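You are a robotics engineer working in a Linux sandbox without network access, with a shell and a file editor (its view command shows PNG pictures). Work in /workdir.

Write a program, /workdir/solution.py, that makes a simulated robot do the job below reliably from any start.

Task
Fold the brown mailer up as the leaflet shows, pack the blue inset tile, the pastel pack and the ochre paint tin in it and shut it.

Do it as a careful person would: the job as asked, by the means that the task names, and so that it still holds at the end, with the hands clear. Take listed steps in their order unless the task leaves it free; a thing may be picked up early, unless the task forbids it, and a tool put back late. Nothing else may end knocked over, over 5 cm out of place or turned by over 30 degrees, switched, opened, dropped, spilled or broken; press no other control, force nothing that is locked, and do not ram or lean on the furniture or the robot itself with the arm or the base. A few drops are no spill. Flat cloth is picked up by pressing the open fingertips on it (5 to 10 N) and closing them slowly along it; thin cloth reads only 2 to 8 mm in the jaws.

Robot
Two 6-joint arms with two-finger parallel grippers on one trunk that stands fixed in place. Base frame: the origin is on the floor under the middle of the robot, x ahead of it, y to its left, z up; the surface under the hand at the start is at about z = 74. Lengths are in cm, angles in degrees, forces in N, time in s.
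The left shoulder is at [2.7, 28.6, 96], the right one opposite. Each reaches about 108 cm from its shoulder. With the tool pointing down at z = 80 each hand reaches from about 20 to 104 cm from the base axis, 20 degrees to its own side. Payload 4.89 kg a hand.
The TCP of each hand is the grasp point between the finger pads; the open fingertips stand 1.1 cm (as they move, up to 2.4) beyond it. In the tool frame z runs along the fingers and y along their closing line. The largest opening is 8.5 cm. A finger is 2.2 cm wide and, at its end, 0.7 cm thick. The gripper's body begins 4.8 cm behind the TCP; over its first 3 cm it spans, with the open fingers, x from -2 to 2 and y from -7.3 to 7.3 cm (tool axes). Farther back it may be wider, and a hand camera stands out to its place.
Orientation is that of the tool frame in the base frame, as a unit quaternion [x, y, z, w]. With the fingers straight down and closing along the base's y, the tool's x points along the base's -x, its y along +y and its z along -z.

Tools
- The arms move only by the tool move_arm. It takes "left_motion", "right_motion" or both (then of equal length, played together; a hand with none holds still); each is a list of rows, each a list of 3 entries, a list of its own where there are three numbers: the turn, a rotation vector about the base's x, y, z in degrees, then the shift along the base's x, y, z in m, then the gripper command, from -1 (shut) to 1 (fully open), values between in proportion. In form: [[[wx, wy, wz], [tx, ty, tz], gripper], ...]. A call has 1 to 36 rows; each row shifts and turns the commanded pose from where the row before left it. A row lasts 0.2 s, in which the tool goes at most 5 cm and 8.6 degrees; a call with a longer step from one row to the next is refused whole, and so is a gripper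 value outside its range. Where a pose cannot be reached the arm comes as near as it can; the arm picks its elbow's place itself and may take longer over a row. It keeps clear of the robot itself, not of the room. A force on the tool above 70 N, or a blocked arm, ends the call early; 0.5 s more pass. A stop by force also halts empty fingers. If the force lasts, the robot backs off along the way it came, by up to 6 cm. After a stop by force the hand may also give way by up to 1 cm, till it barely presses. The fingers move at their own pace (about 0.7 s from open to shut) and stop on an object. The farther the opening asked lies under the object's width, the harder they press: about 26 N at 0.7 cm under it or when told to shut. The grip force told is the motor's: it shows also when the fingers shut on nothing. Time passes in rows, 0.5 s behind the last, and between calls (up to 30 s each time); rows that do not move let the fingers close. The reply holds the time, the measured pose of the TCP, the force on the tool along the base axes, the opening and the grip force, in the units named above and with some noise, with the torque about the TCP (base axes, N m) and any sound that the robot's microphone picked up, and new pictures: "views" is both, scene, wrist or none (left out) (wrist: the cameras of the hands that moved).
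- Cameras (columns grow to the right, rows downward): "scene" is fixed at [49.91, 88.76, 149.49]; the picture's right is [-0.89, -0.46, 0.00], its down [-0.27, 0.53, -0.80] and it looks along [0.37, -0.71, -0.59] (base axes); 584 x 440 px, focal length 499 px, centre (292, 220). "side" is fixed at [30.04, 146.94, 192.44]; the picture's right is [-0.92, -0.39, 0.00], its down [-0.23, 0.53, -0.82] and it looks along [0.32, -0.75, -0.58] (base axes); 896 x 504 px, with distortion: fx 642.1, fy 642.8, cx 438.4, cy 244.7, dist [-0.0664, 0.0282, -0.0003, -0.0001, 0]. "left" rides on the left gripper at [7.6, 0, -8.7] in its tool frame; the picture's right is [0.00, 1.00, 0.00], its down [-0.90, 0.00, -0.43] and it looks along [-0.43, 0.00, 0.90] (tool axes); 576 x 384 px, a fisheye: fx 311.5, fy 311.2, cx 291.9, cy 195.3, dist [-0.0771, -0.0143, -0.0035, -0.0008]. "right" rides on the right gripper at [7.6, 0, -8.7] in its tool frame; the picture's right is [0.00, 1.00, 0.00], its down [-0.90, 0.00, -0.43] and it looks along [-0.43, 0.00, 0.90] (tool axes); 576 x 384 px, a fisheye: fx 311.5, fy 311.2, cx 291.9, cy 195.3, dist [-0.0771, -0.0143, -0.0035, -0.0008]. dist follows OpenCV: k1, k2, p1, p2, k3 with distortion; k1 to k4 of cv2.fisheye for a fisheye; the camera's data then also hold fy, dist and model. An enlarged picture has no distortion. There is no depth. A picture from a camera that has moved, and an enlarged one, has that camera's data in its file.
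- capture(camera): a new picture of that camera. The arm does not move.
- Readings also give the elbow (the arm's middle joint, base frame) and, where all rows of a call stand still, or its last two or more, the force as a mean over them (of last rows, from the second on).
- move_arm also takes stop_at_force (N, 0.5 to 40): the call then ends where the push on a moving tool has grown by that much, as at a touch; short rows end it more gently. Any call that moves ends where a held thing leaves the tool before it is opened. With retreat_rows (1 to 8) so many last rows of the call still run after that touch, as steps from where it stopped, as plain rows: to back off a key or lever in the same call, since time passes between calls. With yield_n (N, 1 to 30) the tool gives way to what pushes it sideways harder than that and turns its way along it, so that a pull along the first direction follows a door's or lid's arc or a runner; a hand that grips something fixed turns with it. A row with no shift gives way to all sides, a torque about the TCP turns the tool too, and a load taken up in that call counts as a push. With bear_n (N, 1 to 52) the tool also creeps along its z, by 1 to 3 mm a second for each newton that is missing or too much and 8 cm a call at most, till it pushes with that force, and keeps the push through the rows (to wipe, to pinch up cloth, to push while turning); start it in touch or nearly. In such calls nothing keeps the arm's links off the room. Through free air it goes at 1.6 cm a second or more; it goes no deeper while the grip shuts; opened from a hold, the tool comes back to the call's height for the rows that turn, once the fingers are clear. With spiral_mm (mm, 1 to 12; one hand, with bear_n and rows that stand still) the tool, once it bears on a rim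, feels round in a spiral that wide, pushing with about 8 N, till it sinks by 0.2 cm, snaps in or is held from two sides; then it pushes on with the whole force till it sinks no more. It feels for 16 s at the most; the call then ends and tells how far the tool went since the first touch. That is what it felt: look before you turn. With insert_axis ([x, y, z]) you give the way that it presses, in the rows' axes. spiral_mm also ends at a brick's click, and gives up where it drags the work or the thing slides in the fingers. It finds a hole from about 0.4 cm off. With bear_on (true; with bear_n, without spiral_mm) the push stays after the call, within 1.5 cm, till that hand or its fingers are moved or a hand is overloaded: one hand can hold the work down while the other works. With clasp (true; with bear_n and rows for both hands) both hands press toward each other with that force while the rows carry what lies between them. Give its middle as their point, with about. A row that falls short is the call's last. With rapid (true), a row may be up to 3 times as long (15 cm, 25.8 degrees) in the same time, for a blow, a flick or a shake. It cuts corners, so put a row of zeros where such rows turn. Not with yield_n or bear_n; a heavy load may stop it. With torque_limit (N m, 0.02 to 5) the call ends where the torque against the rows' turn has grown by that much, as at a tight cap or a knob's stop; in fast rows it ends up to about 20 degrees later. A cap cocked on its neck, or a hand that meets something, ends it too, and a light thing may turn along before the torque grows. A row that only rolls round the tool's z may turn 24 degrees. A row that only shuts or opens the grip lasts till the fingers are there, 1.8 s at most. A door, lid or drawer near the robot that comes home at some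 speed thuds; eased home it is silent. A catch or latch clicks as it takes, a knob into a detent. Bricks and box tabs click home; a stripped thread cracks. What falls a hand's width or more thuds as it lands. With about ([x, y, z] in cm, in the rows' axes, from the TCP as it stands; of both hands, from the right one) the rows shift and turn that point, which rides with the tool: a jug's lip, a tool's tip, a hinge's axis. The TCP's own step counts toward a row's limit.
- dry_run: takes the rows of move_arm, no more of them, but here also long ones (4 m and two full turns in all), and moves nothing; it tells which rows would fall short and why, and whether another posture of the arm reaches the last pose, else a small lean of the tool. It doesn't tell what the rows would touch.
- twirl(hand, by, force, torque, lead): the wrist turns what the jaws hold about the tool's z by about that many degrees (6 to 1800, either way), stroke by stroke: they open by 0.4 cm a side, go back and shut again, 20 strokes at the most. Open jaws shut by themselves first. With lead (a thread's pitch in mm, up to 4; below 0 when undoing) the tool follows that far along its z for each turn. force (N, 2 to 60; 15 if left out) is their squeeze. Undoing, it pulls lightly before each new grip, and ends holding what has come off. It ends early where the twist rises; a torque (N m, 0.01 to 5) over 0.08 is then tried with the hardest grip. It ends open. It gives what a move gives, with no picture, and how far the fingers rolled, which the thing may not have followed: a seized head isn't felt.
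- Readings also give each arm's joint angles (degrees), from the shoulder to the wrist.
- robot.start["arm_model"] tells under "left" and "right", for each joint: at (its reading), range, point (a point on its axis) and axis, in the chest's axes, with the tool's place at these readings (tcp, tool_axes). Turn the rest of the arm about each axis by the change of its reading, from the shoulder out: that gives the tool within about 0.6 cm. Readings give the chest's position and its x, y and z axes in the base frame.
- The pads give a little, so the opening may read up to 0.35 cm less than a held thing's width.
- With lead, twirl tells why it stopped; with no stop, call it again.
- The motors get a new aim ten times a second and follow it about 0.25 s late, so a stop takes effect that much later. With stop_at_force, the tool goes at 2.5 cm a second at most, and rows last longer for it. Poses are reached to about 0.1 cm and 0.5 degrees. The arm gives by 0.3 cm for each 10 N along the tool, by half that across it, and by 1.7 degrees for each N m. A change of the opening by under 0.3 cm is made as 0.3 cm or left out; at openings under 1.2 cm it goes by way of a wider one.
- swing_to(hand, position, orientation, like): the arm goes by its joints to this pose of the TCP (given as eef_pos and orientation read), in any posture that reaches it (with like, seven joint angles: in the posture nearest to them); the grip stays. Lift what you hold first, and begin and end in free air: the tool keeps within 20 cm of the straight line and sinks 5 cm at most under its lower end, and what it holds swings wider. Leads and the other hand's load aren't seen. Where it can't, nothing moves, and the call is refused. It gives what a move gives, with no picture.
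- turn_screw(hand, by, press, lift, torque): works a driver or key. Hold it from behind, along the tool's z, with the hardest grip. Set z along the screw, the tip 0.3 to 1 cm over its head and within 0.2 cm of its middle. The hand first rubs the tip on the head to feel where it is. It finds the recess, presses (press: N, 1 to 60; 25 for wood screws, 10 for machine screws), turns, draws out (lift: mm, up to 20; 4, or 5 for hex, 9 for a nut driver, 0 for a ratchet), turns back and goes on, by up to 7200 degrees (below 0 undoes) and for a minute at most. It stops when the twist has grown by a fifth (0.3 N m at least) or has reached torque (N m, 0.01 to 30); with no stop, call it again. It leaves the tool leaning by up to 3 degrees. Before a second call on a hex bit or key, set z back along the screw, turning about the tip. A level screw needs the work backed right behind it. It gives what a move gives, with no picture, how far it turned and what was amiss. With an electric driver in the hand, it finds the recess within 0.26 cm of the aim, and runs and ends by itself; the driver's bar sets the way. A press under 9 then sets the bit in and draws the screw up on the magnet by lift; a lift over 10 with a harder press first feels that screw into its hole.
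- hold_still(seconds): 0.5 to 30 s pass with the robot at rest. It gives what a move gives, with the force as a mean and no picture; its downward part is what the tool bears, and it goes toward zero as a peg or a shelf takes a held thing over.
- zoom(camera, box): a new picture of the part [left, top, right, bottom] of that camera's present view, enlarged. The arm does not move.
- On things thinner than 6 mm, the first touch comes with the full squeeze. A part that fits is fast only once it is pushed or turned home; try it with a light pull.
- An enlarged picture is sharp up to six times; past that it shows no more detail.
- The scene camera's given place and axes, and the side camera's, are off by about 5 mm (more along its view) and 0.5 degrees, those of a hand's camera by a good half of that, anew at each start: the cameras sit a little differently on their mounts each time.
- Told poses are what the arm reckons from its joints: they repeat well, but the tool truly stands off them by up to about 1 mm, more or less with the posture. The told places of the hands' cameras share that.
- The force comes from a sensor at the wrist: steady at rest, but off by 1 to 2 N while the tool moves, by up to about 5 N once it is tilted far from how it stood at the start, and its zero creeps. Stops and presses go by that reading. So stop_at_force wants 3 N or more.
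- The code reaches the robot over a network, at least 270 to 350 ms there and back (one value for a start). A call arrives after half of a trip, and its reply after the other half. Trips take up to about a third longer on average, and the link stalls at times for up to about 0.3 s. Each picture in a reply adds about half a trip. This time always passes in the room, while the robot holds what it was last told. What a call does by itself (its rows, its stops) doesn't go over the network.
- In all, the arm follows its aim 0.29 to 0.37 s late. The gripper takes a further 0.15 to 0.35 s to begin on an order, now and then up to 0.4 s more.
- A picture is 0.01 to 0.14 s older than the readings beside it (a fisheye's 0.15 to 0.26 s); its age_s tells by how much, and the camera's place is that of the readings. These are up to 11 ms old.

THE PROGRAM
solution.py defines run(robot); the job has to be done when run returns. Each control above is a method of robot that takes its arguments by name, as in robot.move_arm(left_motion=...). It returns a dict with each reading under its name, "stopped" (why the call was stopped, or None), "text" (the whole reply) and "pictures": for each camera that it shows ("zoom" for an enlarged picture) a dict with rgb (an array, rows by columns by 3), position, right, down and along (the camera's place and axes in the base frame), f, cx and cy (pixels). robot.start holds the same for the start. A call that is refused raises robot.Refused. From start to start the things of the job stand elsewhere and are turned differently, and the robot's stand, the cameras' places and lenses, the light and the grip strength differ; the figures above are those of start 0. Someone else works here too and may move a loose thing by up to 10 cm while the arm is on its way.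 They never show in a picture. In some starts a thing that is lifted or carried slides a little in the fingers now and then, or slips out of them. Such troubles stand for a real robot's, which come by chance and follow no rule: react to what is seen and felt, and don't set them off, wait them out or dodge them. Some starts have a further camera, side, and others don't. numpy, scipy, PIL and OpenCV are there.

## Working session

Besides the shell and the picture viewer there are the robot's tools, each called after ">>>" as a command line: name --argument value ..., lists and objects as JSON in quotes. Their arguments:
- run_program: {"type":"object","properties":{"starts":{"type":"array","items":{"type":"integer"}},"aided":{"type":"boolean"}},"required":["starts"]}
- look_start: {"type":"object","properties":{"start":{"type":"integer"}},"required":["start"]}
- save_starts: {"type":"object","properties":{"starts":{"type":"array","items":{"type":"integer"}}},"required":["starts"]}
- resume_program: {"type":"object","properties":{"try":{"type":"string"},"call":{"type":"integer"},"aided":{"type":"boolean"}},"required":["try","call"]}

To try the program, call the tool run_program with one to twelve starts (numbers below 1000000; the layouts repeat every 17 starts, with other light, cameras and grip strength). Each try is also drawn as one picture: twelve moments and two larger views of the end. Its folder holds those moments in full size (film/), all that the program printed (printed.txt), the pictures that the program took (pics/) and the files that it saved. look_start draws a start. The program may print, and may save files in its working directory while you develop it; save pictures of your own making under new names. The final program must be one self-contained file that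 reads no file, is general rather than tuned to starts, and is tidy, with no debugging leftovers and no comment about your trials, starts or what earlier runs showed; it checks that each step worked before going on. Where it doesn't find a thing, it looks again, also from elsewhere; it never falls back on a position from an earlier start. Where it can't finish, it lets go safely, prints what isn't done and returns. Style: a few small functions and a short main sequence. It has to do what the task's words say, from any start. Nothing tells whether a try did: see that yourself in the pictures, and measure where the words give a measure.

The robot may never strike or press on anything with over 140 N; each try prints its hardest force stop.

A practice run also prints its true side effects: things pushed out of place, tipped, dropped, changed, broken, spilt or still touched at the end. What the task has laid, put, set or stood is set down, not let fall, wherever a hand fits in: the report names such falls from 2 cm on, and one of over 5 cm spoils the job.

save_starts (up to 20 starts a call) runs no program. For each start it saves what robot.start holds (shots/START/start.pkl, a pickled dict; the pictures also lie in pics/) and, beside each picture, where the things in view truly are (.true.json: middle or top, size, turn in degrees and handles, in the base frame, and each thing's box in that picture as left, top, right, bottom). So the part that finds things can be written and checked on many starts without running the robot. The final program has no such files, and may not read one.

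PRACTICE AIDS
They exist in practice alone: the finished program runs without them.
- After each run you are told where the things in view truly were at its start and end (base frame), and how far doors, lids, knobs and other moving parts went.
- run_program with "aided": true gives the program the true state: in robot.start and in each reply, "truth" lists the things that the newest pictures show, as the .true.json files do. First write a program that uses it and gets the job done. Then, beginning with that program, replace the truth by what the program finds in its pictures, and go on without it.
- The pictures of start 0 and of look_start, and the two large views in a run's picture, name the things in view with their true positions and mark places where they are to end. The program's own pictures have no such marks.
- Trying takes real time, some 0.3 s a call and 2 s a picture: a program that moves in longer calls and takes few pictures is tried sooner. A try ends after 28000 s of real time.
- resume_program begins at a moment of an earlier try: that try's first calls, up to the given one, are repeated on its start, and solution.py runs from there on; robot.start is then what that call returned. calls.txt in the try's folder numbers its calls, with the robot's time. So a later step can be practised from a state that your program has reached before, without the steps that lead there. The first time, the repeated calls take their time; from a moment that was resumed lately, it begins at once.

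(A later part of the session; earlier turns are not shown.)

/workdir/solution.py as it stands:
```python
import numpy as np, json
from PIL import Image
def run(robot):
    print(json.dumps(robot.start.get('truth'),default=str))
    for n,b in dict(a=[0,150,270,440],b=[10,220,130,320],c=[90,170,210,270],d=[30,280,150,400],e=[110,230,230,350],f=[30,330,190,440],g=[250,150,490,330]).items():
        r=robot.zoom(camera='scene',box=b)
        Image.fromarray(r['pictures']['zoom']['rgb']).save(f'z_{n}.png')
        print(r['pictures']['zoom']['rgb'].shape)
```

>>> run_program --starts '[5]' --aided true

```text
start 5: the program ran to its end; ended at 4 s after 7 calls; force stops 0; side effects: none; picture: runs/002_start5/film.png
truly, at the start (base frame, cm): brown mailer middle [74.0, -2.3, 74.1], turned -93.0 degrees; blue inset tile middle [86.7, 24.6, 74.8], turned -54.0 degrees; brown mailer inside top [74.4, -2.3, 74.3], turned -93.0 degrees; pastel pack middle [68.5, -33.8, 74.8], turned -32.0 degrees; ochre paint tin middle [86.0, -23.9, 74.8], turned -82.0 degrees; brown mailer left front ear middle [65.3, 11.1, 74.1], turned to -0.0 degrees (shut 90.0, open 0.0); brown mailer left inner wall middle [75.1, 18.1, 74.1], turned to 0.0 degrees (shut 90.0, open 0.0); brown mailer left wall top middle [74.9, 14.7, 74.1], turned to 0.0 degrees (shut 90.0, open 0.0); brown mailer left outer wall middle [74.7, 11.2, 74.1], turned to 0.0 degrees (shut 90.0, open 0.0); brown mailer right front ear middle [63.9, -14.6, 74.1], turned to -0.0 degrees (shut 90.0, open 0.0); brown mailer right inner wall middle [72.9, -22.7, 74.1], turned to 0.0 degrees (shut 90.0, open 0.0); brown mailer right wall top middle [73.1, -19.3, 74.1], turned to 0.0 degrees (shut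 90.0, open 0.0); brown mailer front wall middle [64.5, -1.8, 74.1], turned to 0.0 degrees (shut 90.0, open 0.0); brown mailer right outer wall middle [73.3, -15.8, 74.1], turned to 0.0 degrees (shut 90.0, open 0.0); brown mailer left back ear middle [84.1, 10.0, 74.1], turned to 0.0 degrees (shut 90.0, open 0.0); brown mailer right back ear middle [82.7, -15.6, 74.1], turned to 0.0 degrees (shut 90.0, open 0.0)
truly, at the end (base frame, cm): brown mailer middle [74.0, -2.3, 74.1], turned -93.0 degrees; blue inset tile middle [86.7, 24.6, 74.8], turned -54.0 degrees; brown mailer inside top [74.4, -2.3, 74.3], turned -93.0 degrees; pastel pack middle [68.5, -33.8, 74.8], turned -32.0 degrees; ochre paint tin middle [86.0, -23.9, 74.8], turned -82.0 degrees; brown mailer left front ear middle [65.3, 11.1, 74.1], turned to -0.0 degrees (shut 90.0, open 0.0); brown mailer left inner wall middle [75.1, 18.1, 74.1], turned to 0.0 degrees (shut 90.0, open 0.0); brown mailer left wall top middle [74.9, 14.7, 74.1], turned to 0.0 degrees (shut 90.0, open 0.0); brown mailer left outer wall middle [74.7, 11.2, 74.1], turned to 0.0 degrees (shut 90.0, open 0.0); brown mailer right front ear middle [63.9, -14.6, 74.1], turned to -0.0 degrees (shut 90.0, open 0.0); brown mailer right inner wall middle [72.9, -22.7, 74.1], turned to 0.0 degrees (shut 90.0, open 0.0); brown mailer right wall top middle [73.1, -19.3, 74.1], turned to 0.0 degrees (shut 90.0, open 0.0); brown mailer front wall middle [64.5, -1.8, 74.1], turned to 0.0 degrees (shut 90.0, open 0.0); brown mailer right outer wall middle [73.3, -15.8, 74.1], turned to 0.0 degrees (shut 90.0, open 0.0); brown mailer left back ear middle [84.1, 10.0, 74.1], turned to 0.0 degrees (shut 90.0, open 0.0); brown mailer right back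 ear middle [82.7, -15.6, 74.1], turned to 0.0 degrees (shut 90.0, open 0.0)
truly, parts that move: brown mailer left front ear turns from 90 (shut) to 0 (open) degrees: -0 at the start, -0 to -0 on the way, -0 at the end; brown mailer left inner wall turns from 90 (shut) to 0 (open) degrees: 0 at the start, 0 to 0 on the way, 0 at the end; brown mailer left wall top turns from 90 (shut) to 0 (open) degrees: 0 at the start, 0 to 0 on the way, 0 at the end; brown mailer left outer wall turns from 90 (shut) to 0 (open) degrees: 0 at the start, 0 to 0 on the way, 0 at the end; brown mailer right front ear turns from 90 (shut) to 0 (open) degrees: -0 at the start, -0 to -0 on the way, -0 at the end; brown mailer right inner wall turns from 90 (shut) to 0 (open) degrees: 0 at the start, 0 to 0 on the way, 0 at the end; brown mailer right wall top turns from 90 (shut) to 0 (open) degrees: 0 at the start, 0 to 0 on the way, 0 at the end; brown mailer front wall turns from 90 (shut) to 0 (open) degrees: 0 at the start, 0 to 0 on the way, 0 at the end
 "tilt": 0, "foot_top_z": [74.0, 75.7]}, {"name": "ochre paint tin", "centre": [86.0, -23.9, 74.8], "size": [4.8, 4.8, 1.7], "yaw": -82.0, "tilt": 0, "foot_top_z": [74.0, 75.7]}, {"name": "brown mailer left front ear", "centre": [65.3, 11.1, 74.1], "handles": [[65.8, 13.4, 74.1]], "moves": "turns", "axis": [1.0, -0.05, 0.0], "pivot": [64.9, 8.2, 74.1], "now": -0.0, "shut_open": [90.0, 0.0]}, {"name": "brown mailer left inner wall", "centre": [75.1, 18.1, 74.1], "handles": [[75.2, 20.4, 74.1]], "moves": "turns", "axis": [1.0, -0.05, 0.0], "pivot": [74.9, 15.0, 74.1], "now": 0.0, "shut_open": [90.0, 0.0]}, {"name": "brown mailer left wall top", "centre": [74.9, 14.7, 74.1], "moves": "turns", "axis": [1.0, -0.05, 0.0], "pivot": [74.9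, 14.3, 74.1], "now": 0.0, "shut_open": [90.0, 0.0]}, {"name": "brown mailer left outer wall", "centre": [74.7, 11.2, 74.1], "moves": "turns", "axis": [1.0, -0.05, 0.0], "pivot": [74.5, 8.0, 74.1], "now": 0.0, "shut_open": [90.0, 0.0]}, {"name": "brown mailer right front ear", "centre": [63.9, -14.6, 74.1], "handles": [[64.2, -17.0, 74.1]], "moves": "turns", "axis": [-1.0, 0.05, 0.0], "pivot": [63.8, -11.8, 74.1], "now": -0.0, "shut_open": [90.0, 0.0]}, {"name": "brown mailer right inner wall", "centre": [72.9, -22.7, 74.1], "handles": [[72.8, -25.0, 74.1]], "moves": "turns", "axis": [-1.0, 0.05, 0.0], "pivot": [73.0, -19.6, 74.1], "now": 0.0, "shut_open": [90.0, 0.0]}, {"name": "brown mailer right wall top", "centre": [73.1, -19.3, 74.1], "moves": "turns", "axis": [-1.0, 0.05, 0.0], "pivot": [73.1, -18.9, 74.1], "now": 0.0, "shut_open": [90.0, 0.0]}, {"name": "brown mailer front wall", "centre": [64.5, -1.8, 74.1], "moves": "turns", "axis": [0.05, 1.0, 0.0], "pivot": [67.6, -2.0, 74.1], "now": 0.0, "shut_open": [90.0, 0.0]}, {"name": "brown mailer right outer wall", "centre": [73.3, -15.8, 74.1], "moves": "turns", "axis": [-1.0, 0.05, 0.0], "pivot": [73.4, -12.6, 74.1], "now": 0.0, "shut_open": [90.0, 0.0]}, {"name": "brown mailer left back ear", "centre": [84.1, 10.0, 74.1], "handles": [[83.8, 12.4, 74.1]], "moves": "turns", "axis": [1.0, -0.05, 0.0], "pivot": [84.1, 7.2, 74.1], "now": 0.0, "shut_open": [90.0, 0.0]}, {"name": "brown mailer right back ear", "centre": [82.7, -15.6, 74.1], "handles": [[82.2, -17.9, 74.1]], "moves": "turns", "axis": [-1.0, 0.05, 0.0], "pivot": [83.1, -12.8, 74.1], "now": 0.0, "shut_open": [90.0, 0.0]}]
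(440, 584, 3)
(440, 584, 3)
(440, 584, 3)
(440, 584, 3)
(440, 584, 3)
(440, 584, 3)
(440, 584, 3)
```

```bash
cd /workdir; ls runs/002_start5 runs/002_start5/*/; cd runs/002_start5; python3 -c "
import cv2,numpy as np,glob
f=lambda n: cv2.imread(glob.glob(f'**/z_{n}.png',recursive=True)[0])
cv2.imwrite('/workdir/v/a.png',np.vstack([np.hstack([f('a'),f('b'),f('c')]),np.hstack([f('d'),f('e'),f('f')])]))
"
```

```text
runs/002_start5:
calls.txt
film
film.png
pics
printed.txt
solution.py
z_a.png
z_b.png
z_c.png
z_d.png
z_e.png
z_f.png
z_g.png

runs/002_start5/film/:
00_0s.png
01_0s.png
02_0s.png
03_0s.png
04_0s.png
05_0s.png
06_4s.png
07_4s.png
08_4s.png
09_4s.png
10_4s.png
11_4s.png

runs/002_start5/pics/:
000_left.json
000_left.png
000_right.json
000_right.png
000_scene.json
000_scene.png
000_side.json
000_side.png
001_zoom.json
001_zoom.png
002_zoom.json
002_zoom.png
003_zoom.json
003_zoom.png
004_zoom.json
004_zoom.png
005_zoom.json
005_zoom.png
006_zoom.json
006_zoom.png
007_zoom.json
007_zoom.png
```

View /workdir/v/a.png

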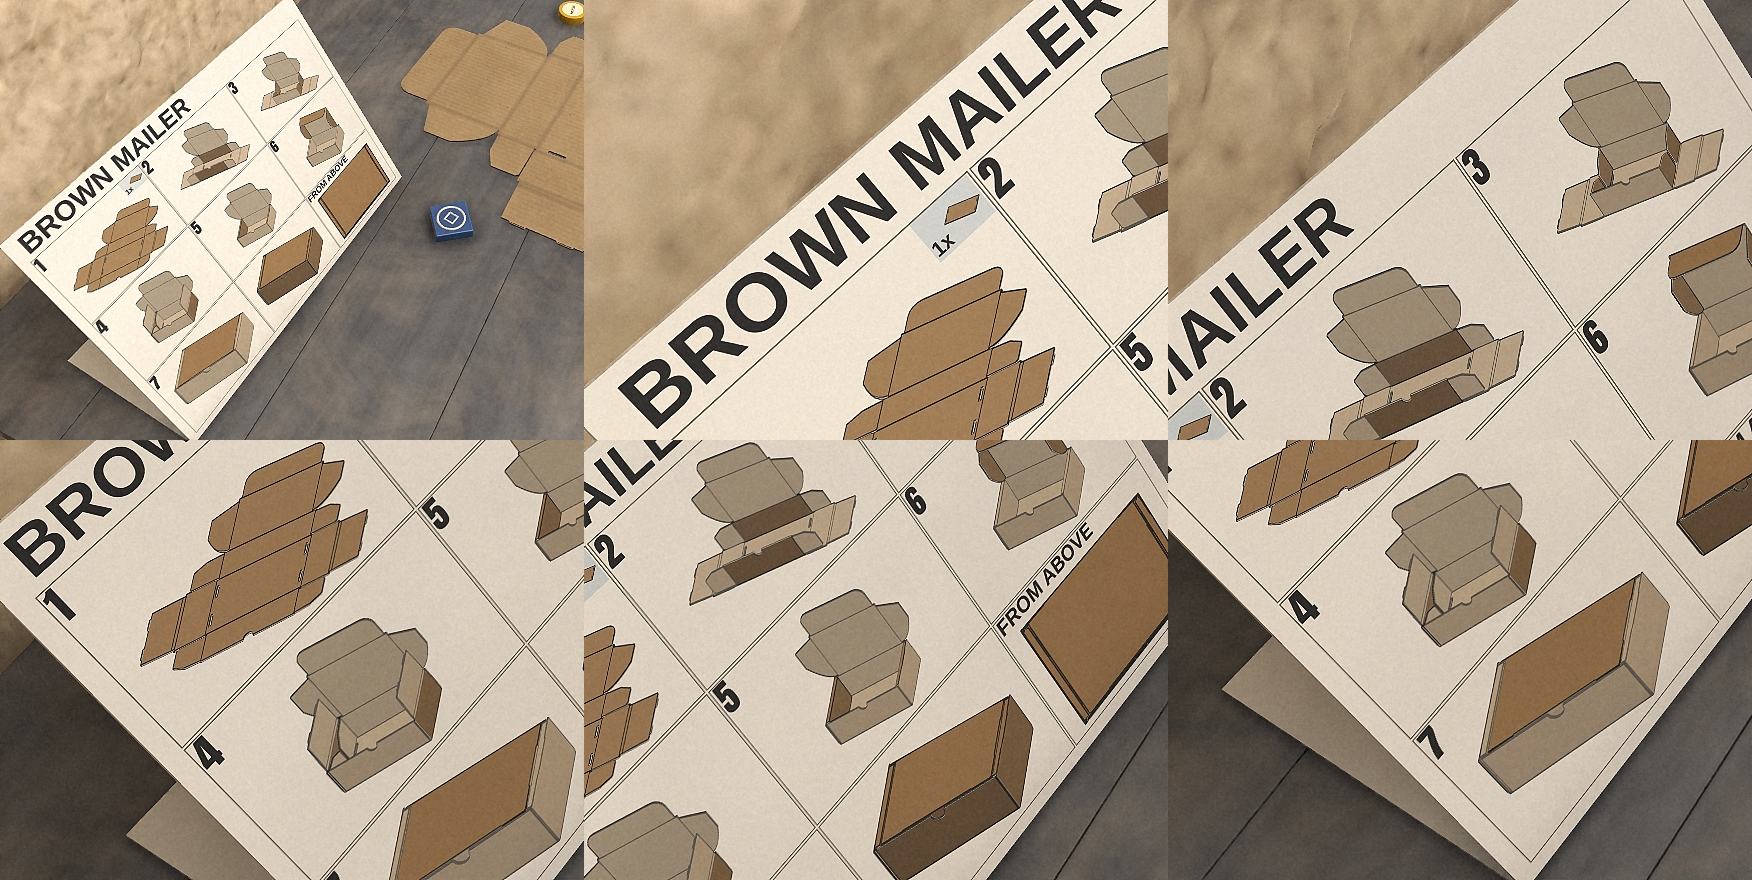

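```bash
cd /workdir; cat > lib.py <<'E'
import json, pickle
import numpy as np, cv2
from scipy.spatial.transform import Rotation as Rot
from PIL import Image

def unit(v):
    v=np.asarray(v,float); return v/np.linalg.norm(v)
def frame(z,y):
    z=unit(z); y=np.asarray(y,float); y=unit(y-z*(y@z))
    return np.column_stack([np.cross(y,z),y,z])
DOWN=frame([0,0,-1],[0,1,0])
def rot(axis,deg): return Rot.from_rotvec(unit(axis)*np.radians(deg)).as_matrix()

class Bot:
    def __init__(s,robot):
        s.r=robot; s.last=robot.start; s.grip={h:2*min(1,robot.start[h+'_gripper_width']/8.5)-1 for h in('left','right')}
        s.n=0
    def pose(s,h):
        return np.array(s.last[h+'_eef_pos']),Rot.from_quat(s.last[h+'_orientation']).as_matrix()
    def rows(s,h,way,v=4.0,w=8.0):
        p,R=s.pose(h); g=s.grip[h]; out=[]
        for wp in way:
            q,Q=wp[0],wp[1]
            q=p if q is None else np.asarray(q,float); Q=R if Q is None else Q
            if len(wp)>2 and wp[2] is not None: g=wp[2]
            rv=Rot.from_matrix(Q@R.T).as_rotvec(degrees=True)
            n=max(1,int(np.ceil(max(np.linalg.norm(q-p)/v,np.linalg.norm(rv)/w))))
            out+=[[list(rv/n),list((q-p)/n/100),g]]*n
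            p,R=q,Q
        s.grip[h]=g
        return out
    def go(s,left=None,right=None,v=4.0,w=8.0,**kw):
        M={h+'_motion':s.rows(h,x,v,w) for h,x in(('left',left),('right',right)) if x}
        n=max(map(len,M.values()))
        for k,m in M.items(): m+=[[[0,0,0],[0,0,0],m[-1][2]]]*(n-len(m))
        for i in range(0,n,36):
            s.last=s.r.move_arm(**{k:m[i:i+36] for k,m in M.items()},**kw)
            if s.last['stopped']: print('STOP',s.last['stopped']); break
        return s.last
    def save(s,name,pic):
        Image.fromarray(pic['rgb']).save(name+'.png'); pickle.dump(pic,open(name+'.pkl','wb'))
    def cap(s,cam,name):
        p=s.r.capture(camera=cam)['pictures'][cam]; s.save(name,p); return p
    def zoom(s,cam,box,name):
        p=s.r.zoom(camera=cam,box=box)['pictures']['zoom']; s.save(name,p); return p

def project(c,P):
    d=np.asarray(P,float)-c['position']
    x,y,z=d@c['right'],d@c['down'],d@c['along']
    if c.get('model')=='fisheye':
        r=np.hypot(x,y)+1e-9; t=np.arctan2(r,z); k=c['dist']
        s=t*(1+k[0]*t**2+k[1]*t**4+k[2]*t**6+k[3]*t**8)/r; x,y=x*s,y*s
    else:
        x,y=x/z,y/z
        if c.get('model')=='radial':
            k=c['dist']; r2=x*x+y*y; s=1+k[0]*r2+k[1]*r2**2+k[4]*r2**3
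            x,y=x*s+2*k[2]*x*y+k[3]*(r2+2*x*x),y*s+k[2]*(r2+2*y*y)+2*k[3]*x*y
    return np.stack([c['f']*x+c['cx'],c.get('fy',c['f'])*y+c['cy']],-1)
E
cat > mk.sh <<'E'
#!/bin/bash
cat lib.py "$@" > solution.py
E
chmod +x mk.sh
cat > t.py <<'E'
def run(robot):
    b=Bot(robot)
    tilt=rot([0,1,0],25.5)
    r=b.go(left=[([70,35,110],DOWN)],right=[([78,-2,103],tilt@DOWN,-1)],views='both')
    print(r['text']); print(json.dumps(r.get('truth')))
    b.cap('right','top')
    for i,bx in enumerate([[0,0,288,192],[288,0,576,192],[0,192,288,384],[288,192,576,384],[144,96,432,288]]): b.zoom('right',bx,f'top{i}')
    r=b.go(right=[([92,-2,98],tilt@DOWN,-1)],views='both')
    print(r['text']); print(json.dumps(r.get('truth')))
    b.cap('right','lid')
    for i,bx in enumerate([[100,50,476,300]]): b.zoom('right',bx,f'lid{i}')
    r=b.go(right=[([70,-30,110],DOWN,-1)],left=[([78,30,95],rot([0,0,1],35)@rot([0,1,0],-35)@DOWN,1)],views='both')
    b.cap('left','leaf')
E
./mk.sh t.py
```

```text
(no output)
```

>>> run_program --starts '[5]' --aided true

```text
start 5: the program ran to its end; ended at 14 s after 12 calls; force stops 0; side effects: none; picture: runs/003_start5/film.png
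truly, at the start (base frame, cm): brown mailer middle [74.0, -2.3, 74.1], turned -93.0 degrees; blue inset tile middle [86.7, 24.6, 74.8], turned -54.0 degrees; brown mailer inside top [74.4, -2.3, 74.3], turned -93.0 degrees; pastel pack middle [68.5, -33.8, 74.8], turned -32.0 degrees; ochre paint tin middle [86.0, -23.9, 74.8], turned -82.0 degrees; brown mailer left front ear middle [65.3, 11.1, 74.1], turned to -0.0 degrees (shut 90.0, open 0.0); brown mailer left inner wall middle [75.1, 18.1, 74.1], turned to 0.0 degrees (shut 90.0, open 0.0); brown mailer left wall top middle [74.9, 14.7, 74.1], turned to 0.0 degrees (shut 90.0, open 0.0); brown mailer left outer wall middle [74.7, 11.2, 74.1], turned to 0.0 degrees (shut 90.0, open 0.0); brown mailer right front ear middle [63.9, -14.6, 74.1], turned to -0.0 degrees (shut 90.0, open 0.0); brown mailer right inner wall middle [72.9, -22.7, 74.1], turned to 0.0 degrees (shut 90.0, open 0.0); brown mailer right wall top middle [73.1, -19.3, 74.1], turned to 0.0 degrees (shut 90.0, open 0.0); brown mailer front wall middle [64.5, -1.8, 74.1], turned to 0.0 degrees (shut 90.0, open 0.0); brown mailer right outer wall middle [73.3, -15.8, 74.1], turned to 0.0 degrees (shut 90.0, open 0.0); brown mailer left back ear middle [84.1, 10.0, 74.1], turned to 0.0 degrees (shut 90.0, open 0.0); brown mailer right back ear middle [82.7, -15.6, 74.1], turned to 0.0 degrees (shut 90.0, open 0.0)
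truly, at the end (base frame, cm): brown mailer middle [74.0, -2.3, 74.1], turned -93.0 degrees; blue inset tile middle [86.7, 24.6, 74.8], turned -54.0 degrees; brown mailer inside top [74.4, -2.3, 74.3], turned -93.0 degrees; pastel pack middle [68.5, -33.8, 74.8], turned -32.0 degrees; ochre paint tin middle [86.0, -23.9, 74.8], turned -82.0 degrees; brown mailer left inner wall middle [75.1, 18.1, 74.1], turned to 0.0 degrees (shut 90.0, open 0.0); brown mailer left wall top middle [74.9, 14.7, 74.1], turned to 0.0 degrees (shut 90.0, open 0.0); brown mailer left outer wall middle [74.7, 11.2, 74.1], turned to 0.0 degrees (shut 90.0, open 0.0); brown mailer left back ear middle [84.1, 10.0, 74.1], turned to 0.0 degrees (shut 90.0, open 0.0); brown mailer left front ear middle [65.3, 11.1, 74.1], turned to -0.0 degrees (shut 90.0, open 0.0); leaflet middle [107.4, 40.7, 87.3], turned -94.0 degrees; brown mailer left lid wing middle [93.6, 8.2, 74.1], turned to 0.0 degrees (shut 90.0, open 0.0); brown mailer right inner wall middle [72.9, -22.7, 74.1], turned to 0.0 degrees (shut 90.0, open 0.0); brown mailer right wall top middle [73.1, -19.3, 74.1], turned to 0.0 degrees (shut 90.0, open 0.0); brown mailer right outer wall middle [73.3, -15.8, 74.1], turned to 0.0 degrees (shut 90.0, open 0.0); brown mailer back wall middle [83.5, -2.8, 74.1], turned to -0.0 degrees (shut 90.0, open 0.0)
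truly, parts that move: brown mailer left front ear turns from 90 (shut) to 0 (open) degrees: -0 at the start, -0 to -0 on the way, -0 at the end; brown mailer left inner wall turns from 90 (shut) to 0 (open) degrees: 0 at the start, 0 to 0 on the way, 0 at the end; brown mailer left wall top turns from 90 (shut) to 0 (open) degrees: 0 at the start, 0 to 0 on the way, 0 at the end; brown mailer left outer wall turns from 90 (shut) to 0 (open) degrees: 0 at the start, 0 to 0 on the way, 0 at the end; brown mailer right front ear turns from 90 (shut) to 0 (open) degrees: -0 at the start, -0 to -0 on the way, -0 at the end; brown mailer right inner wall turns from 90 (shut) to 0 (open) degrees: 0 at the start, 0 to 0 on the way, 0 at the end; brown mailer right wall top turns from 90 (shut) to 0 (open) degrees: 0 at the start, 0 to 0 on the way, 0 at the end; brown mailer front wall turns from 90 (shut) to 0 (open) degrees: 0 at the start, 0 to 0 on the way, 0 at the end
3, 74.3], "size": [16.2, 10.1], "yaw": -93.0}, {"name": "pastel pack", "centre": [68.5, -33.8, 74.8], "size": [8.0, 4.2, 1.7], "yaw": -32.0, "tilt": 0, "foot_top_z": [74.0, 75.7]}, {"name": "ochre paint tin", "centre": [86.0, -23.9, 74.8], "size": [4.8, 4.8, 1.7], "yaw": -82.0, "tilt": 0, "foot_top_z": [74.0, 75.7]}, {"name": "brown mailer back wall", "centre": [83.5, -2.8, 74.1], "moves": "turns", "axis": [-0.05, -1.0, 0.0], "pivot": [80.4, -2.6, 74.1], "now": -0.0, "shut_open": [90.0, 0.0]}, {"name": "brown mailer right outer wall", "centre": [73.3, -15.8, 74.1], "moves": "turns", "axis": [-1.0, 0.05, 0.0], "pivot": [73.4, -12.6, 74.1], "now": 0.0, "shut_open": [90.0, 0.0]}, {"name": "brown mailer front wall", "centre": [64.5, -1.8, 74.1], "moves": "turns", "axis": [0.05, 1.0, 0.0], "pivot": [67.6, -2.0,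 74.1], "now": 0.0, "shut_open": [90.0, 0.0]}, {"name": "brown mailer right back ear", "centre": [82.7, -15.6, 74.1], "handles": [[82.2, -17.9, 74.1]], "moves": "turns", "axis": [-1.0, 0.05, 0.0], "pivot": [83.1, -12.8, 74.1], "now": 0.0, "shut_open": [90.0, 0.0]}, {"name": "brown mailer right wall top", "centre": [73.1, -19.3, 74.1], "moves": "turns", "axis": [-1.0, 0.05, 0.0], "pivot": [73.1, -18.9, 74.1], "now": 0.0, "shut_open": [90.0, 0.0]}, {"name": "brown mailer right front ear", "centre": [63.9, -14.6, 74.1], "handles": [[64.2, -17.0, 74.1]], "moves": "turns", "axis": [-1.0, 0.05, 0.0], "pivot": [63.8, -11.8, 74.1], "now": -0.0, "shut_open": [90.0, 0.0]}, {"name": "brown mailer right inner wall", "centre": [72.9, -22.7, 74.1], "handles": [[72.8, -25.0, 74.1]], "moves": "turns", "axis": [-1.0, 0.05, 0.0], "pivot": [73.0, -19.6, 74.1], "now": 0.0, "shut_open": [90.0, 0.0]}, {"name": "brown mailer left outer wall", "centre": [74.7, 11.2, 74.1], "moves": "turns", "axis": [1.0, -0.05, 0.0], "pivot": [74.5, 8.0, 74.1], "now": 0.0, "shut_open": [90.0, 0.0]}, {"name": "brown mailer lid", "centre": [92.9, -3.3, 74.1], "moves": "turns", "axis": [-0.05, -1.0, 0.0], "pivot": [86.7, -3.0, 74.1], "now": -0.0, "shut_open": [90.0, 0.0]}, {"name": "brown mailer left back ear", "centre": [84.1, 10.0, 74.1], "handles": [[83.8, 12.4, 74.1]], "moves": "turns", "axis": [1.0, -0.05, 0.0], "pivot": [84.1, 7.2, 74.1], "now": 0.0, "shut_open": [90.0, 0.0]}, {"name": "brown mailer right lid wing", "centre": [92.4, -14.9, 74.1], "handles": [[93.6, -17.2, 74.1]], "moves": "turns", "axis": [-1.0, 0.05, 0.0], "pivot": [92.2, -12.5, 74.1], "now": 0.0, "shut_open": [90.0, 0.0]}]
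```

```bash
cd /workdir/runs/003_start5; python3 -c "
import cv2,numpy as np,glob
f=lambda n: cv2.imread(f'{n}.png')
cv2.imwrite('/workdir/v/a.png',np.vstack([np.hstack([f('top0'),f('top1'),f('top')]),np.hstack([f('top2'),f('top3'),f('top4')]),np.hstack([f('lid'),f('lid0'),f('leaf')])]))
import json
T={}
for l in open('printed.txt'):
    if l.startswith('[{'):
        for t in json.loads(l): T[t['name']]=t
for t in T.values():
    if 'lid' in t['name'] or 'flap' in t['name'] or 'mailer' not in t['name']: print(t)
"
```

```text
Traceback (most recent call last):
  File "<string>", line 4, in <module>
    cv2.imwrite('/workdir/v/a.png',np.vstack([np.hstack([f('top0'),f('top1'),f('top')]),np.hstack([f('top2'),f('top3'),f('top4')]),np.hstack([f('lid'),f('lid0'),f('leaf')])]))
                                              ~~~~~~~~~^^^^^^^^^^^^^^^^^^^^^^^^^^^^^^^^
ValueError: all the input array dimensions except for the concatenation axis must match exactly, but along dimension 0, the array at index 0 has size 576 and the array at index 2 has size 384
```

View /workdir/v/a.png

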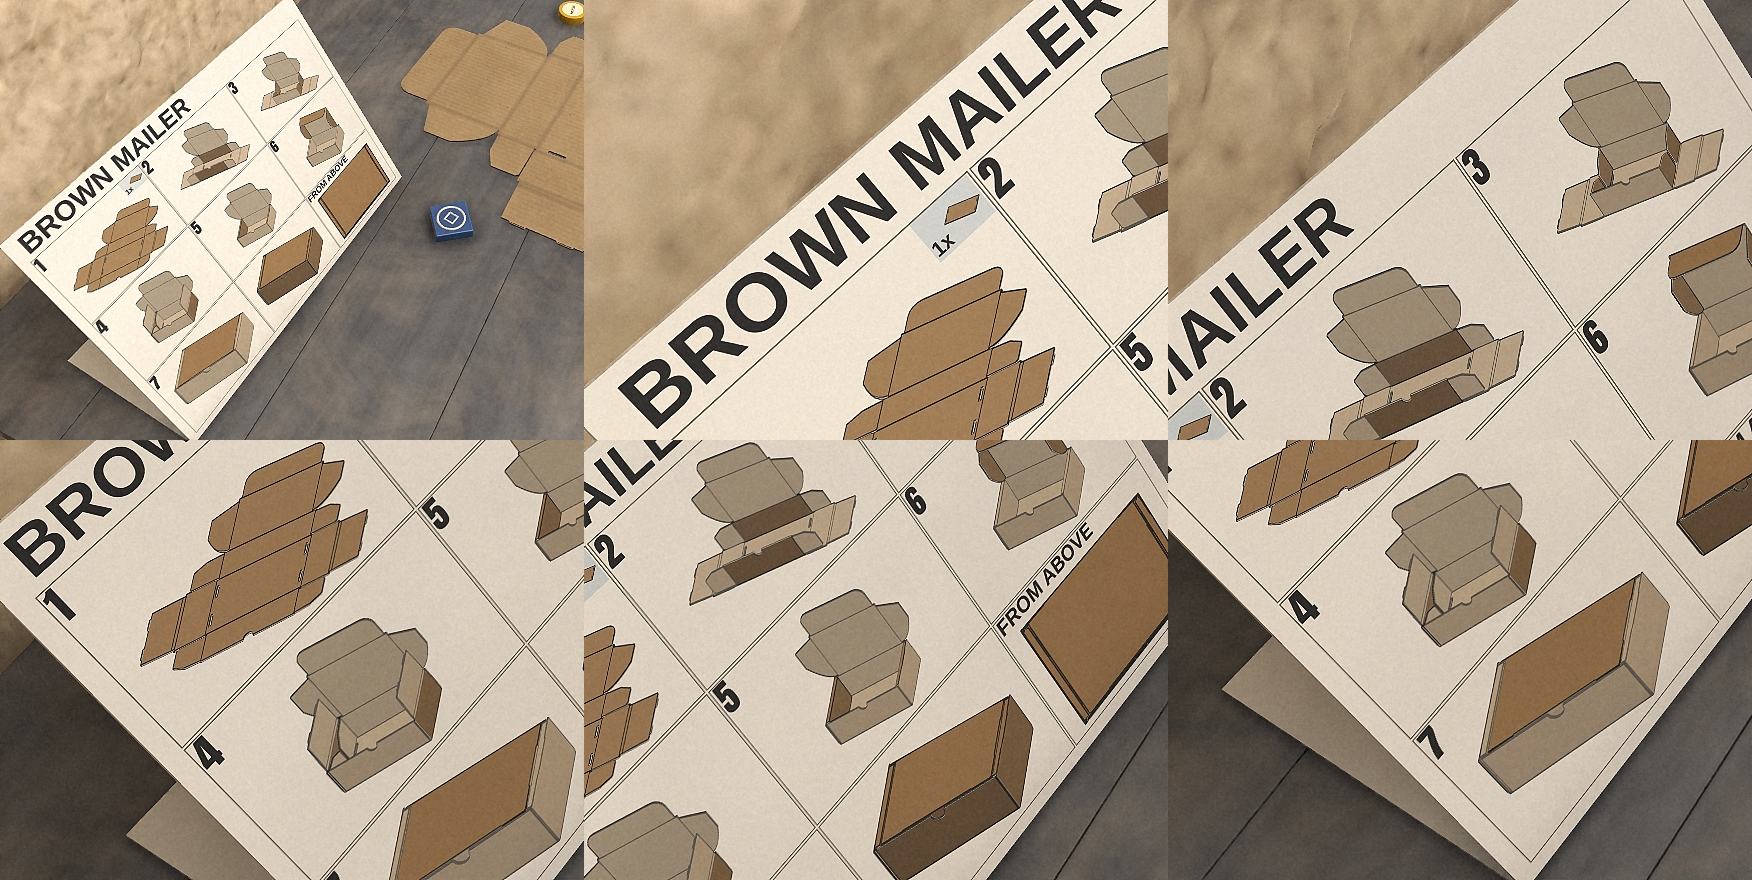

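```bash
cd /workdir; cat > mont.py <<'E'
import sys,cv2,numpy as np
# usage: mont.py cols width files...
cols,W=int(sys.argv[1]),int(sys.argv[2]); fs=sys.argv[3:]
ims=[]
for f in fs:
    im=cv2.imread(f)
    if im is None: print('missing',f); continue
    im=cv2.resize(im,(W,int(im.shape[0]*W/im.shape[1])),interpolation=cv2.INTER_AREA if W<im.shape[1] else cv2.INTER_CUBIC)
    cv2.putText(im,f.split('/')[-1][:-4],(4,14),0,0.5,(0,255,255),1); ims.append(im)
H=max(i.shape[0] for i in ims)
ims=[cv2.copyMakeBorder(i,0,H-i.shape[0],0,0,0) for i in ims]
while len(ims)%cols: ims.append(np.zeros_like(ims[0]))
cv2.imwrite('/workdir/v/a.png',np.vstack([np.hstack(ims[i:i+cols]) for i in range(0,len(ims),cols)]))
E
cd runs/003_start5; python3 ../../mont.py 3 576 top.png lid.png leaf.png; python3 -c "
import json,sys,pickle
sys.path.insert(0,'/workdir')
from lib import *
T={}
for l in open('printed.txt'):
    if l.startswith('[{'):
        for t in json.loads(l): T[t['name']]=t
for t in T.values():
    if 'lid' in t['name'] or 'flap' in t['name'] or 'mailer' not in t['name']: print(t)
# ortho in box frame: u to the back, v to the left
a=np.radians(-3.1); U=np.array([np.cos(a),np.sin(a),0]); V=np.array([-np.sin(a),np.cos(a),0]); C=np.array([74.0,-2.3,74.3])
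S=26
us=np.arange(-15,34,1/S); vs=np.arange(26,-26,-1/S)
P=C+us[None,:,None]*U+vs[:,None,None]*V
out=np.zeros(P.shape,np.uint8)
for n in ['lid','top','top0','top1','top2','top3','lid0','top4']:
    c=pickle.load(open(n+'.pkl','rb')); q=project(c,P).astype(np.float32)
    im=cv2.remap(c['rgb'],q[...,0]-.5,q[...,1]-.5,cv2.INTER_LINEAR)
    m=(q[...,0]>2)&(q[...,1]>2)&(q[...,0]<c['rgb'].shape[1]-2)&(q[...,1]<c['rgb'].shape[0]-2)&((im.sum(-1)>120)|(out.sum(-1)==0))
    if n=='lid0': m&=(us[None,:]>8)
    out[m]=im[m]
out=out[...,::-1].copy()
for u in range(-15,34):
  for v in range(-26,27):
    p=(int((u+15)*S),int((26-v)*S)); cv2.circle(out,p,2 if u%5==0 and v%5==0 else 0,(0,255,0) if u%5==0 and v%5==0 else (255,255,255),-1)
    if u%5==0 and v%5==0: cv2.putText(out,f'{u},{v}',p,0,0.35,(0,255,255))
cv2.imwrite('/workdir/v/b.png',out)
"
```

```text
{'name': 'blue inset tile', 'centre': [86.7, 24.6, 74.8], 'size': [5.0, 5.0, 1.6], 'yaw': -54.0, 'tilt': 0, 'foot_top_z': [74.0, 75.6]}
{'name': 'pastel pack', 'centre': [68.5, -33.8, 74.8], 'size': [8.0, 4.2, 1.7], 'yaw': -32.0, 'tilt': 0, 'foot_top_z': [74.0, 75.7]}
{'name': 'ochre paint tin', 'centre': [86.0, -23.9, 74.8], 'size': [4.8, 4.8, 1.7], 'yaw': -82.0, 'tilt': 0, 'foot_top_z': [74.0, 75.7]}
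{'name': 'brown mailer lid', 'centre': [92.9, -3.3, 74.1], 'moves': 'turns', 'axis': [-0.05, -1.0, 0.0], 'pivot': [86.7, -3.0, 74.1], 'now': -0.0, 'shut_open': [90.0, 0.0]}
{'name': 'brown mailer right lid wing', 'centre': [92.4, -14.9, 74.1], 'handles': [[93.6, -17.2, 74.1]], 'moves': 'turns', 'axis': [-1.0, 0.05, 0.0], 'pivot': [92.2, -12.5, 74.1], 'now': 0.0, 'shut_open': [90.0, 0.0]}
```

View /workdir/v/a.png

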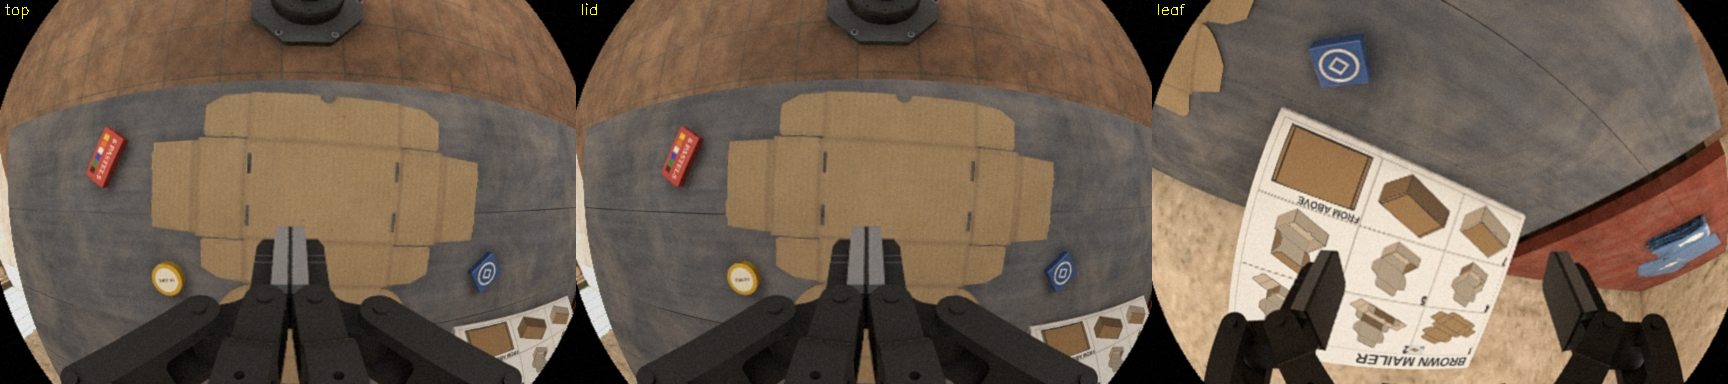

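View /workdir/v/b.png

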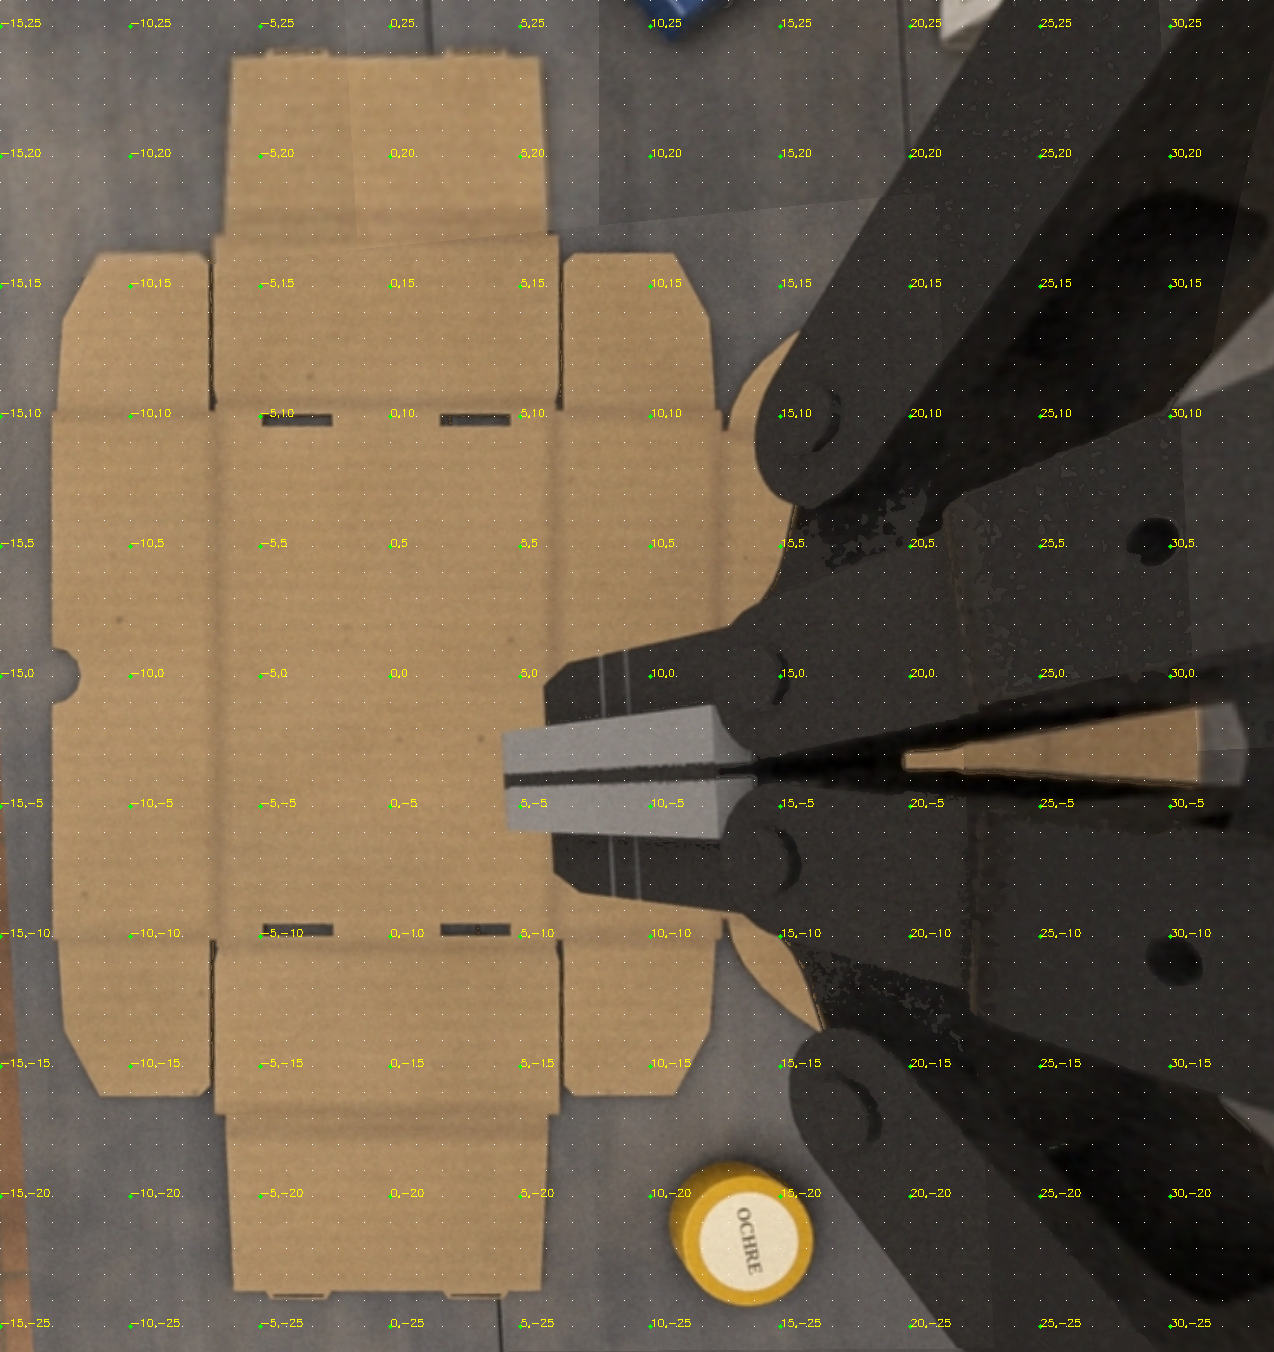

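```bash
cd /workdir/runs/003_start5; grep -v '^\[{' printed.txt | cut -c1-400; cat calls.txt | cut -c1-200; python3 -c "
import pickle
for n in ['top0','top4']:
    c=pickle.load(open(n+'.pkl','rb')); print({k:(v if k!='rgb' else v.shape) for k,v in c.items()})"
```

```text
t: 2.5
left_eef_pos: [69.97, 34.98, 110.04]
left_orientation: [0.001, 1.0, 0.001, 0.001]
left_ft_force: [0.1, -0.1, -0.1]
left_ft_torque: [0.05, 0.02, 0.0]
left_gripper_width: 8.52
left_grasp_force: 0.0
left_joint angles: [-5.7, 18.9, 0.0, 74.0, 93.0, 90.1, -5.8]
left_elbow: [19.81, 42.71, 136.2]
right_eef_pos: [74.77, -6.42, 103.27]
right_orientation: [-0.001, 0.984, 0.002, -0.177]
right_ft_force: [0.8, -0.6, 0.6]
right_ft_torque: [0.06, 0.08, -0.01]
right_gripper_width: 0.0
right_grasp_force: 19.0
right_joint angles: [15.6, 63.2, 0.0, 5.7, 49.2, 84.5, 14.6]
right_elbow: [42.3, -31.1, 115.18]
right hand out of reach, approached as far as the arm can: row 7 (row 7: joint 3 at its end (1 is at the shoulder); short by 1.9 cm and 2.0 degrees)
left joints allow a turn about the tool's z of: [170.0, -180.0]
right joints allow a turn about the tool's z of: [160.0, -190.0]
chest position: [0.01, 0.01, 96.01]
chest axes: [[1.0, 0.0001, 0.0], [-0.0001, 1.0, -0.0001], [0.0, 0.0001, 1.0]]
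t: 8.3
left_eef_pos: [69.97, 34.99, 110.04]
left_orientation: [0.001, 1.0, 0.001, 0.001]
left_ft_force: [0.0, -0.2, -0.2]
left_ft_torque: [0.04, 0.0, 0.0]
left_gripper_width: 8.52
left_grasp_force: 0.1
left_joint angles: [-5.7, 18.9, 0.0, 74.0, 93.0, 90.1, -5.8]
left_elbow: [19.81, 42.71, 136.2]
right_eef_pos: [74.87, -6.44, 103.2]
right_orientation: [-0.001, 0.984, 0.002, -0.177]
right_ft_force: [0.6, -1.0, 0.9]
right_ft_torque: [0.12, 0.04, -0.02]
right_gripper_width: 0.0
right_grasp_force: 18.0
right_joint angles: [15.6, 64.3, 0.0, 3.6, 48.2, 84.5, 14.6]
right_elbow: [42.71, -31.01, 114.49]
right hand out of reach, approached as far as the arm can: row 1 (row 1: joint 3 at its end (1 is at the shoulder); short by 3.6 cm and 1.0 degrees)
right joints allow a turn about the tool's z of: [160.0, -190.0]
chest position: [0.01, -0.0, 96.01]
chest axes: [[1.0, 0.0, 0.0], [0.0, 1.0, 0.0], [0.0, 0.0, 1.0]]
1 2.5 s move_arm
2 3.3 s capture
3 3.9 s zoom
4 4.7 s zoom
5 5.4 s zoom
6 6.1 s zoom
7 6.8 s zoom
8 8.3 s move_arm
9 9.0 s capture
10 9.7 s zoom
11 12.6 s move_arm
12 13.4 s capture
{'position': array([ 70.58,  -6.56, 114.06]), 'right': array([-3.0e-04,  1.0e+00,  3.9e-03]), 'down': array([ 9.962e-01, -1.000e-04,  8.690e-02]), 'along': array([ 0.0869,  0.0039, -0.9962]), 'f': 270.0, 'cx': 578.7, 'cy': 578.7, 'age_s': 0.221, 'rgb': (576, 576, 3)}
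{'position': array([ 70.58,  -6.56, 114.06]), 'right': array([-3.0e-04,  1.0e+00,  3.9e-03]), 'down': array([ 9.962e-01, -1.000e-04,  8.690e-02]), 'along': array([ 0.0869,  0.0039, -0.9962]), 'f': 536.9, 'cx': 297.5, 'cy': 295.1, 'age_s': 0.227, 'rgb': (576, 576, 3)}
```

```bash
cd /workdir
cat > kin.py <<'E'
import pickle,numpy as np
from lib import *
_S=pickle.load(open('/workdir/shots/0/start.pkl','rb')); AM=_S['arm_model']; CH=np.array([0,0,96.])
J=[0,1,3,4,5,6]
def fk(h,q,full=False):
    m=AM[h]; R=np.eye(3); t=np.zeros(3); P=[];A=[]
    for k,j in enumerate(J):
        p=np.array(m['point'][j]); a=unit(m['axis'][j])
        P.append(R@p+t+CH); A.append(R@a)
        r=Rot.from_rotvec(a*np.radians(q[k]-m['at'][j])).as_matrix()
        t=R@(p-r@p)+t; R=R@r
    p=R@np.array(m['tcp'])+t+CH; Q=R@np.array(m['tool_axes']).T
    return (p,Q,np.array(P),np.array(A)) if full else (p,Q)
def q0(h): return np.array([AM[h]['at'][j] for j in J])
def lim(h): return np.array([AM[h]['range'][j] for j in J])
def ik(h,p,R,q=None,it=40):
    q=q0(h) if q is None else np.array(q,float); L=lim(h)
    for i in range(it):
        x,Q,P,A=fk(h,q,True)
        e=np.r_[p-x,20*Rot.from_matrix(R@Q.T).as_rotvec()]
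        if np.linalg.norm(e)<0.01: break
        Jm=np.vstack([np.cross(A,x-P).T,20*A.T])
        d=Jm.T@np.linalg.solve(Jm@Jm.T+0.5*np.eye(6),e)
        d*=min(1,0.3/np.abs(d).max())
        q=np.clip(q+np.degrees(d),L[:,0],L[:,1])
    return q,np.linalg.norm(e)
if __name__=='__main__':
    np.set_printoptions(precision=1,suppress=True)
    print(fk('right',[15.6,63.2,5.7,49.2,84.5,14.6]))
    for name,z in dict(down=[0,0,-1],f30=[.5,0,-.866],f60=[.866,0,-.5],b15=[-.26,0,-.966],b30=[-.5,0,-.866],b45=[-.7,0,-.7],l30=[0,.5,-.866],l60=[0,.866,-.5],r30=[0,-.5,-.866]).items():
        print(name)
        for y in (-20,-5,10):
            row=[]
            for zz in (76,86,96):
                xs=[x for x in range(55,125,2) if ik('right',np.array([x,y,zz]),frame(z,[0,1,0.001]))[1]<0.1]
                row.append(max(xs) if xs else None)
            print('  y',y,'max x at z 76,86,96:',row)
E
python3 kin.py
```

```text
(array([ 74.8,  -6.5, 103.2]), array([[-0.9, -0. , -0.3],
       [-0. ,  1. ,  0. ],
       [ 0.3,  0. , -0.9]]))
down
  y -20 max x at z 76,86,96: [95, 93, 91]
  y -5 max x at z 76,86,96: [89, 89, 87]
  y 10 max x at z 76,86,96: [81, 81, 77]
f30
  y -20 max x at z 76,86,96: [105, 105, 105]
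  y -5 max x at z 76,86,96: [101, 101, 99]
  y 10 max x at z 76,86,96: [93, 93, 91]
f60
  y -20 max x at z 76,86,96: [109, 111, 111]
  y -5 max x at z 76,86,96: [103, 105, 105]
  y 10 max x at z 76,86,96: [95, 97, 97]
b15
  y -20 max x at z 76,86,96: [89, 87, 85]
  y -5 max x at z 76,86,96: [83, 81, 79]
  y 10 max x at z 76,86,96: [75, 73, 71]
b30
  y -20 max x at z 76,86,96: [81, 79, 77]
  y -5 max x at z 76,86,96: [77, 75, 71]
  y 10 max x at z 76,86,96: [69, 67, 63]
b45
  y -20 max x at z 76,86,96: [75, 73, 71]
  y -5 max x at z 76,86,96: [69, 69, 65]
  y 10 max x at z 76,86,96: [61, 61, 57]
l30
  y -20 max x at z 76,86,96: [97, 97, 95]
  y -5 max x at z 76,86,96: [95, 93, 91]
  y 10 max x at z 76,86,96: [89, 87, 85]
l60
  y -20 max x at z 76,86,96: [97, 97, 97]
  y -5 max x at z 76,86,96: [95, 97, 95]
  y 10 max x at z 76,86,96: [91, 91, 91]
r30
  y -20 max x at z 76,86,96: [91, 91, 87]
  y -5 max x at z 76,86,96: [83, 83, 79]
  y 10 max x at z 76,86,96: [71, 69, 65]
```

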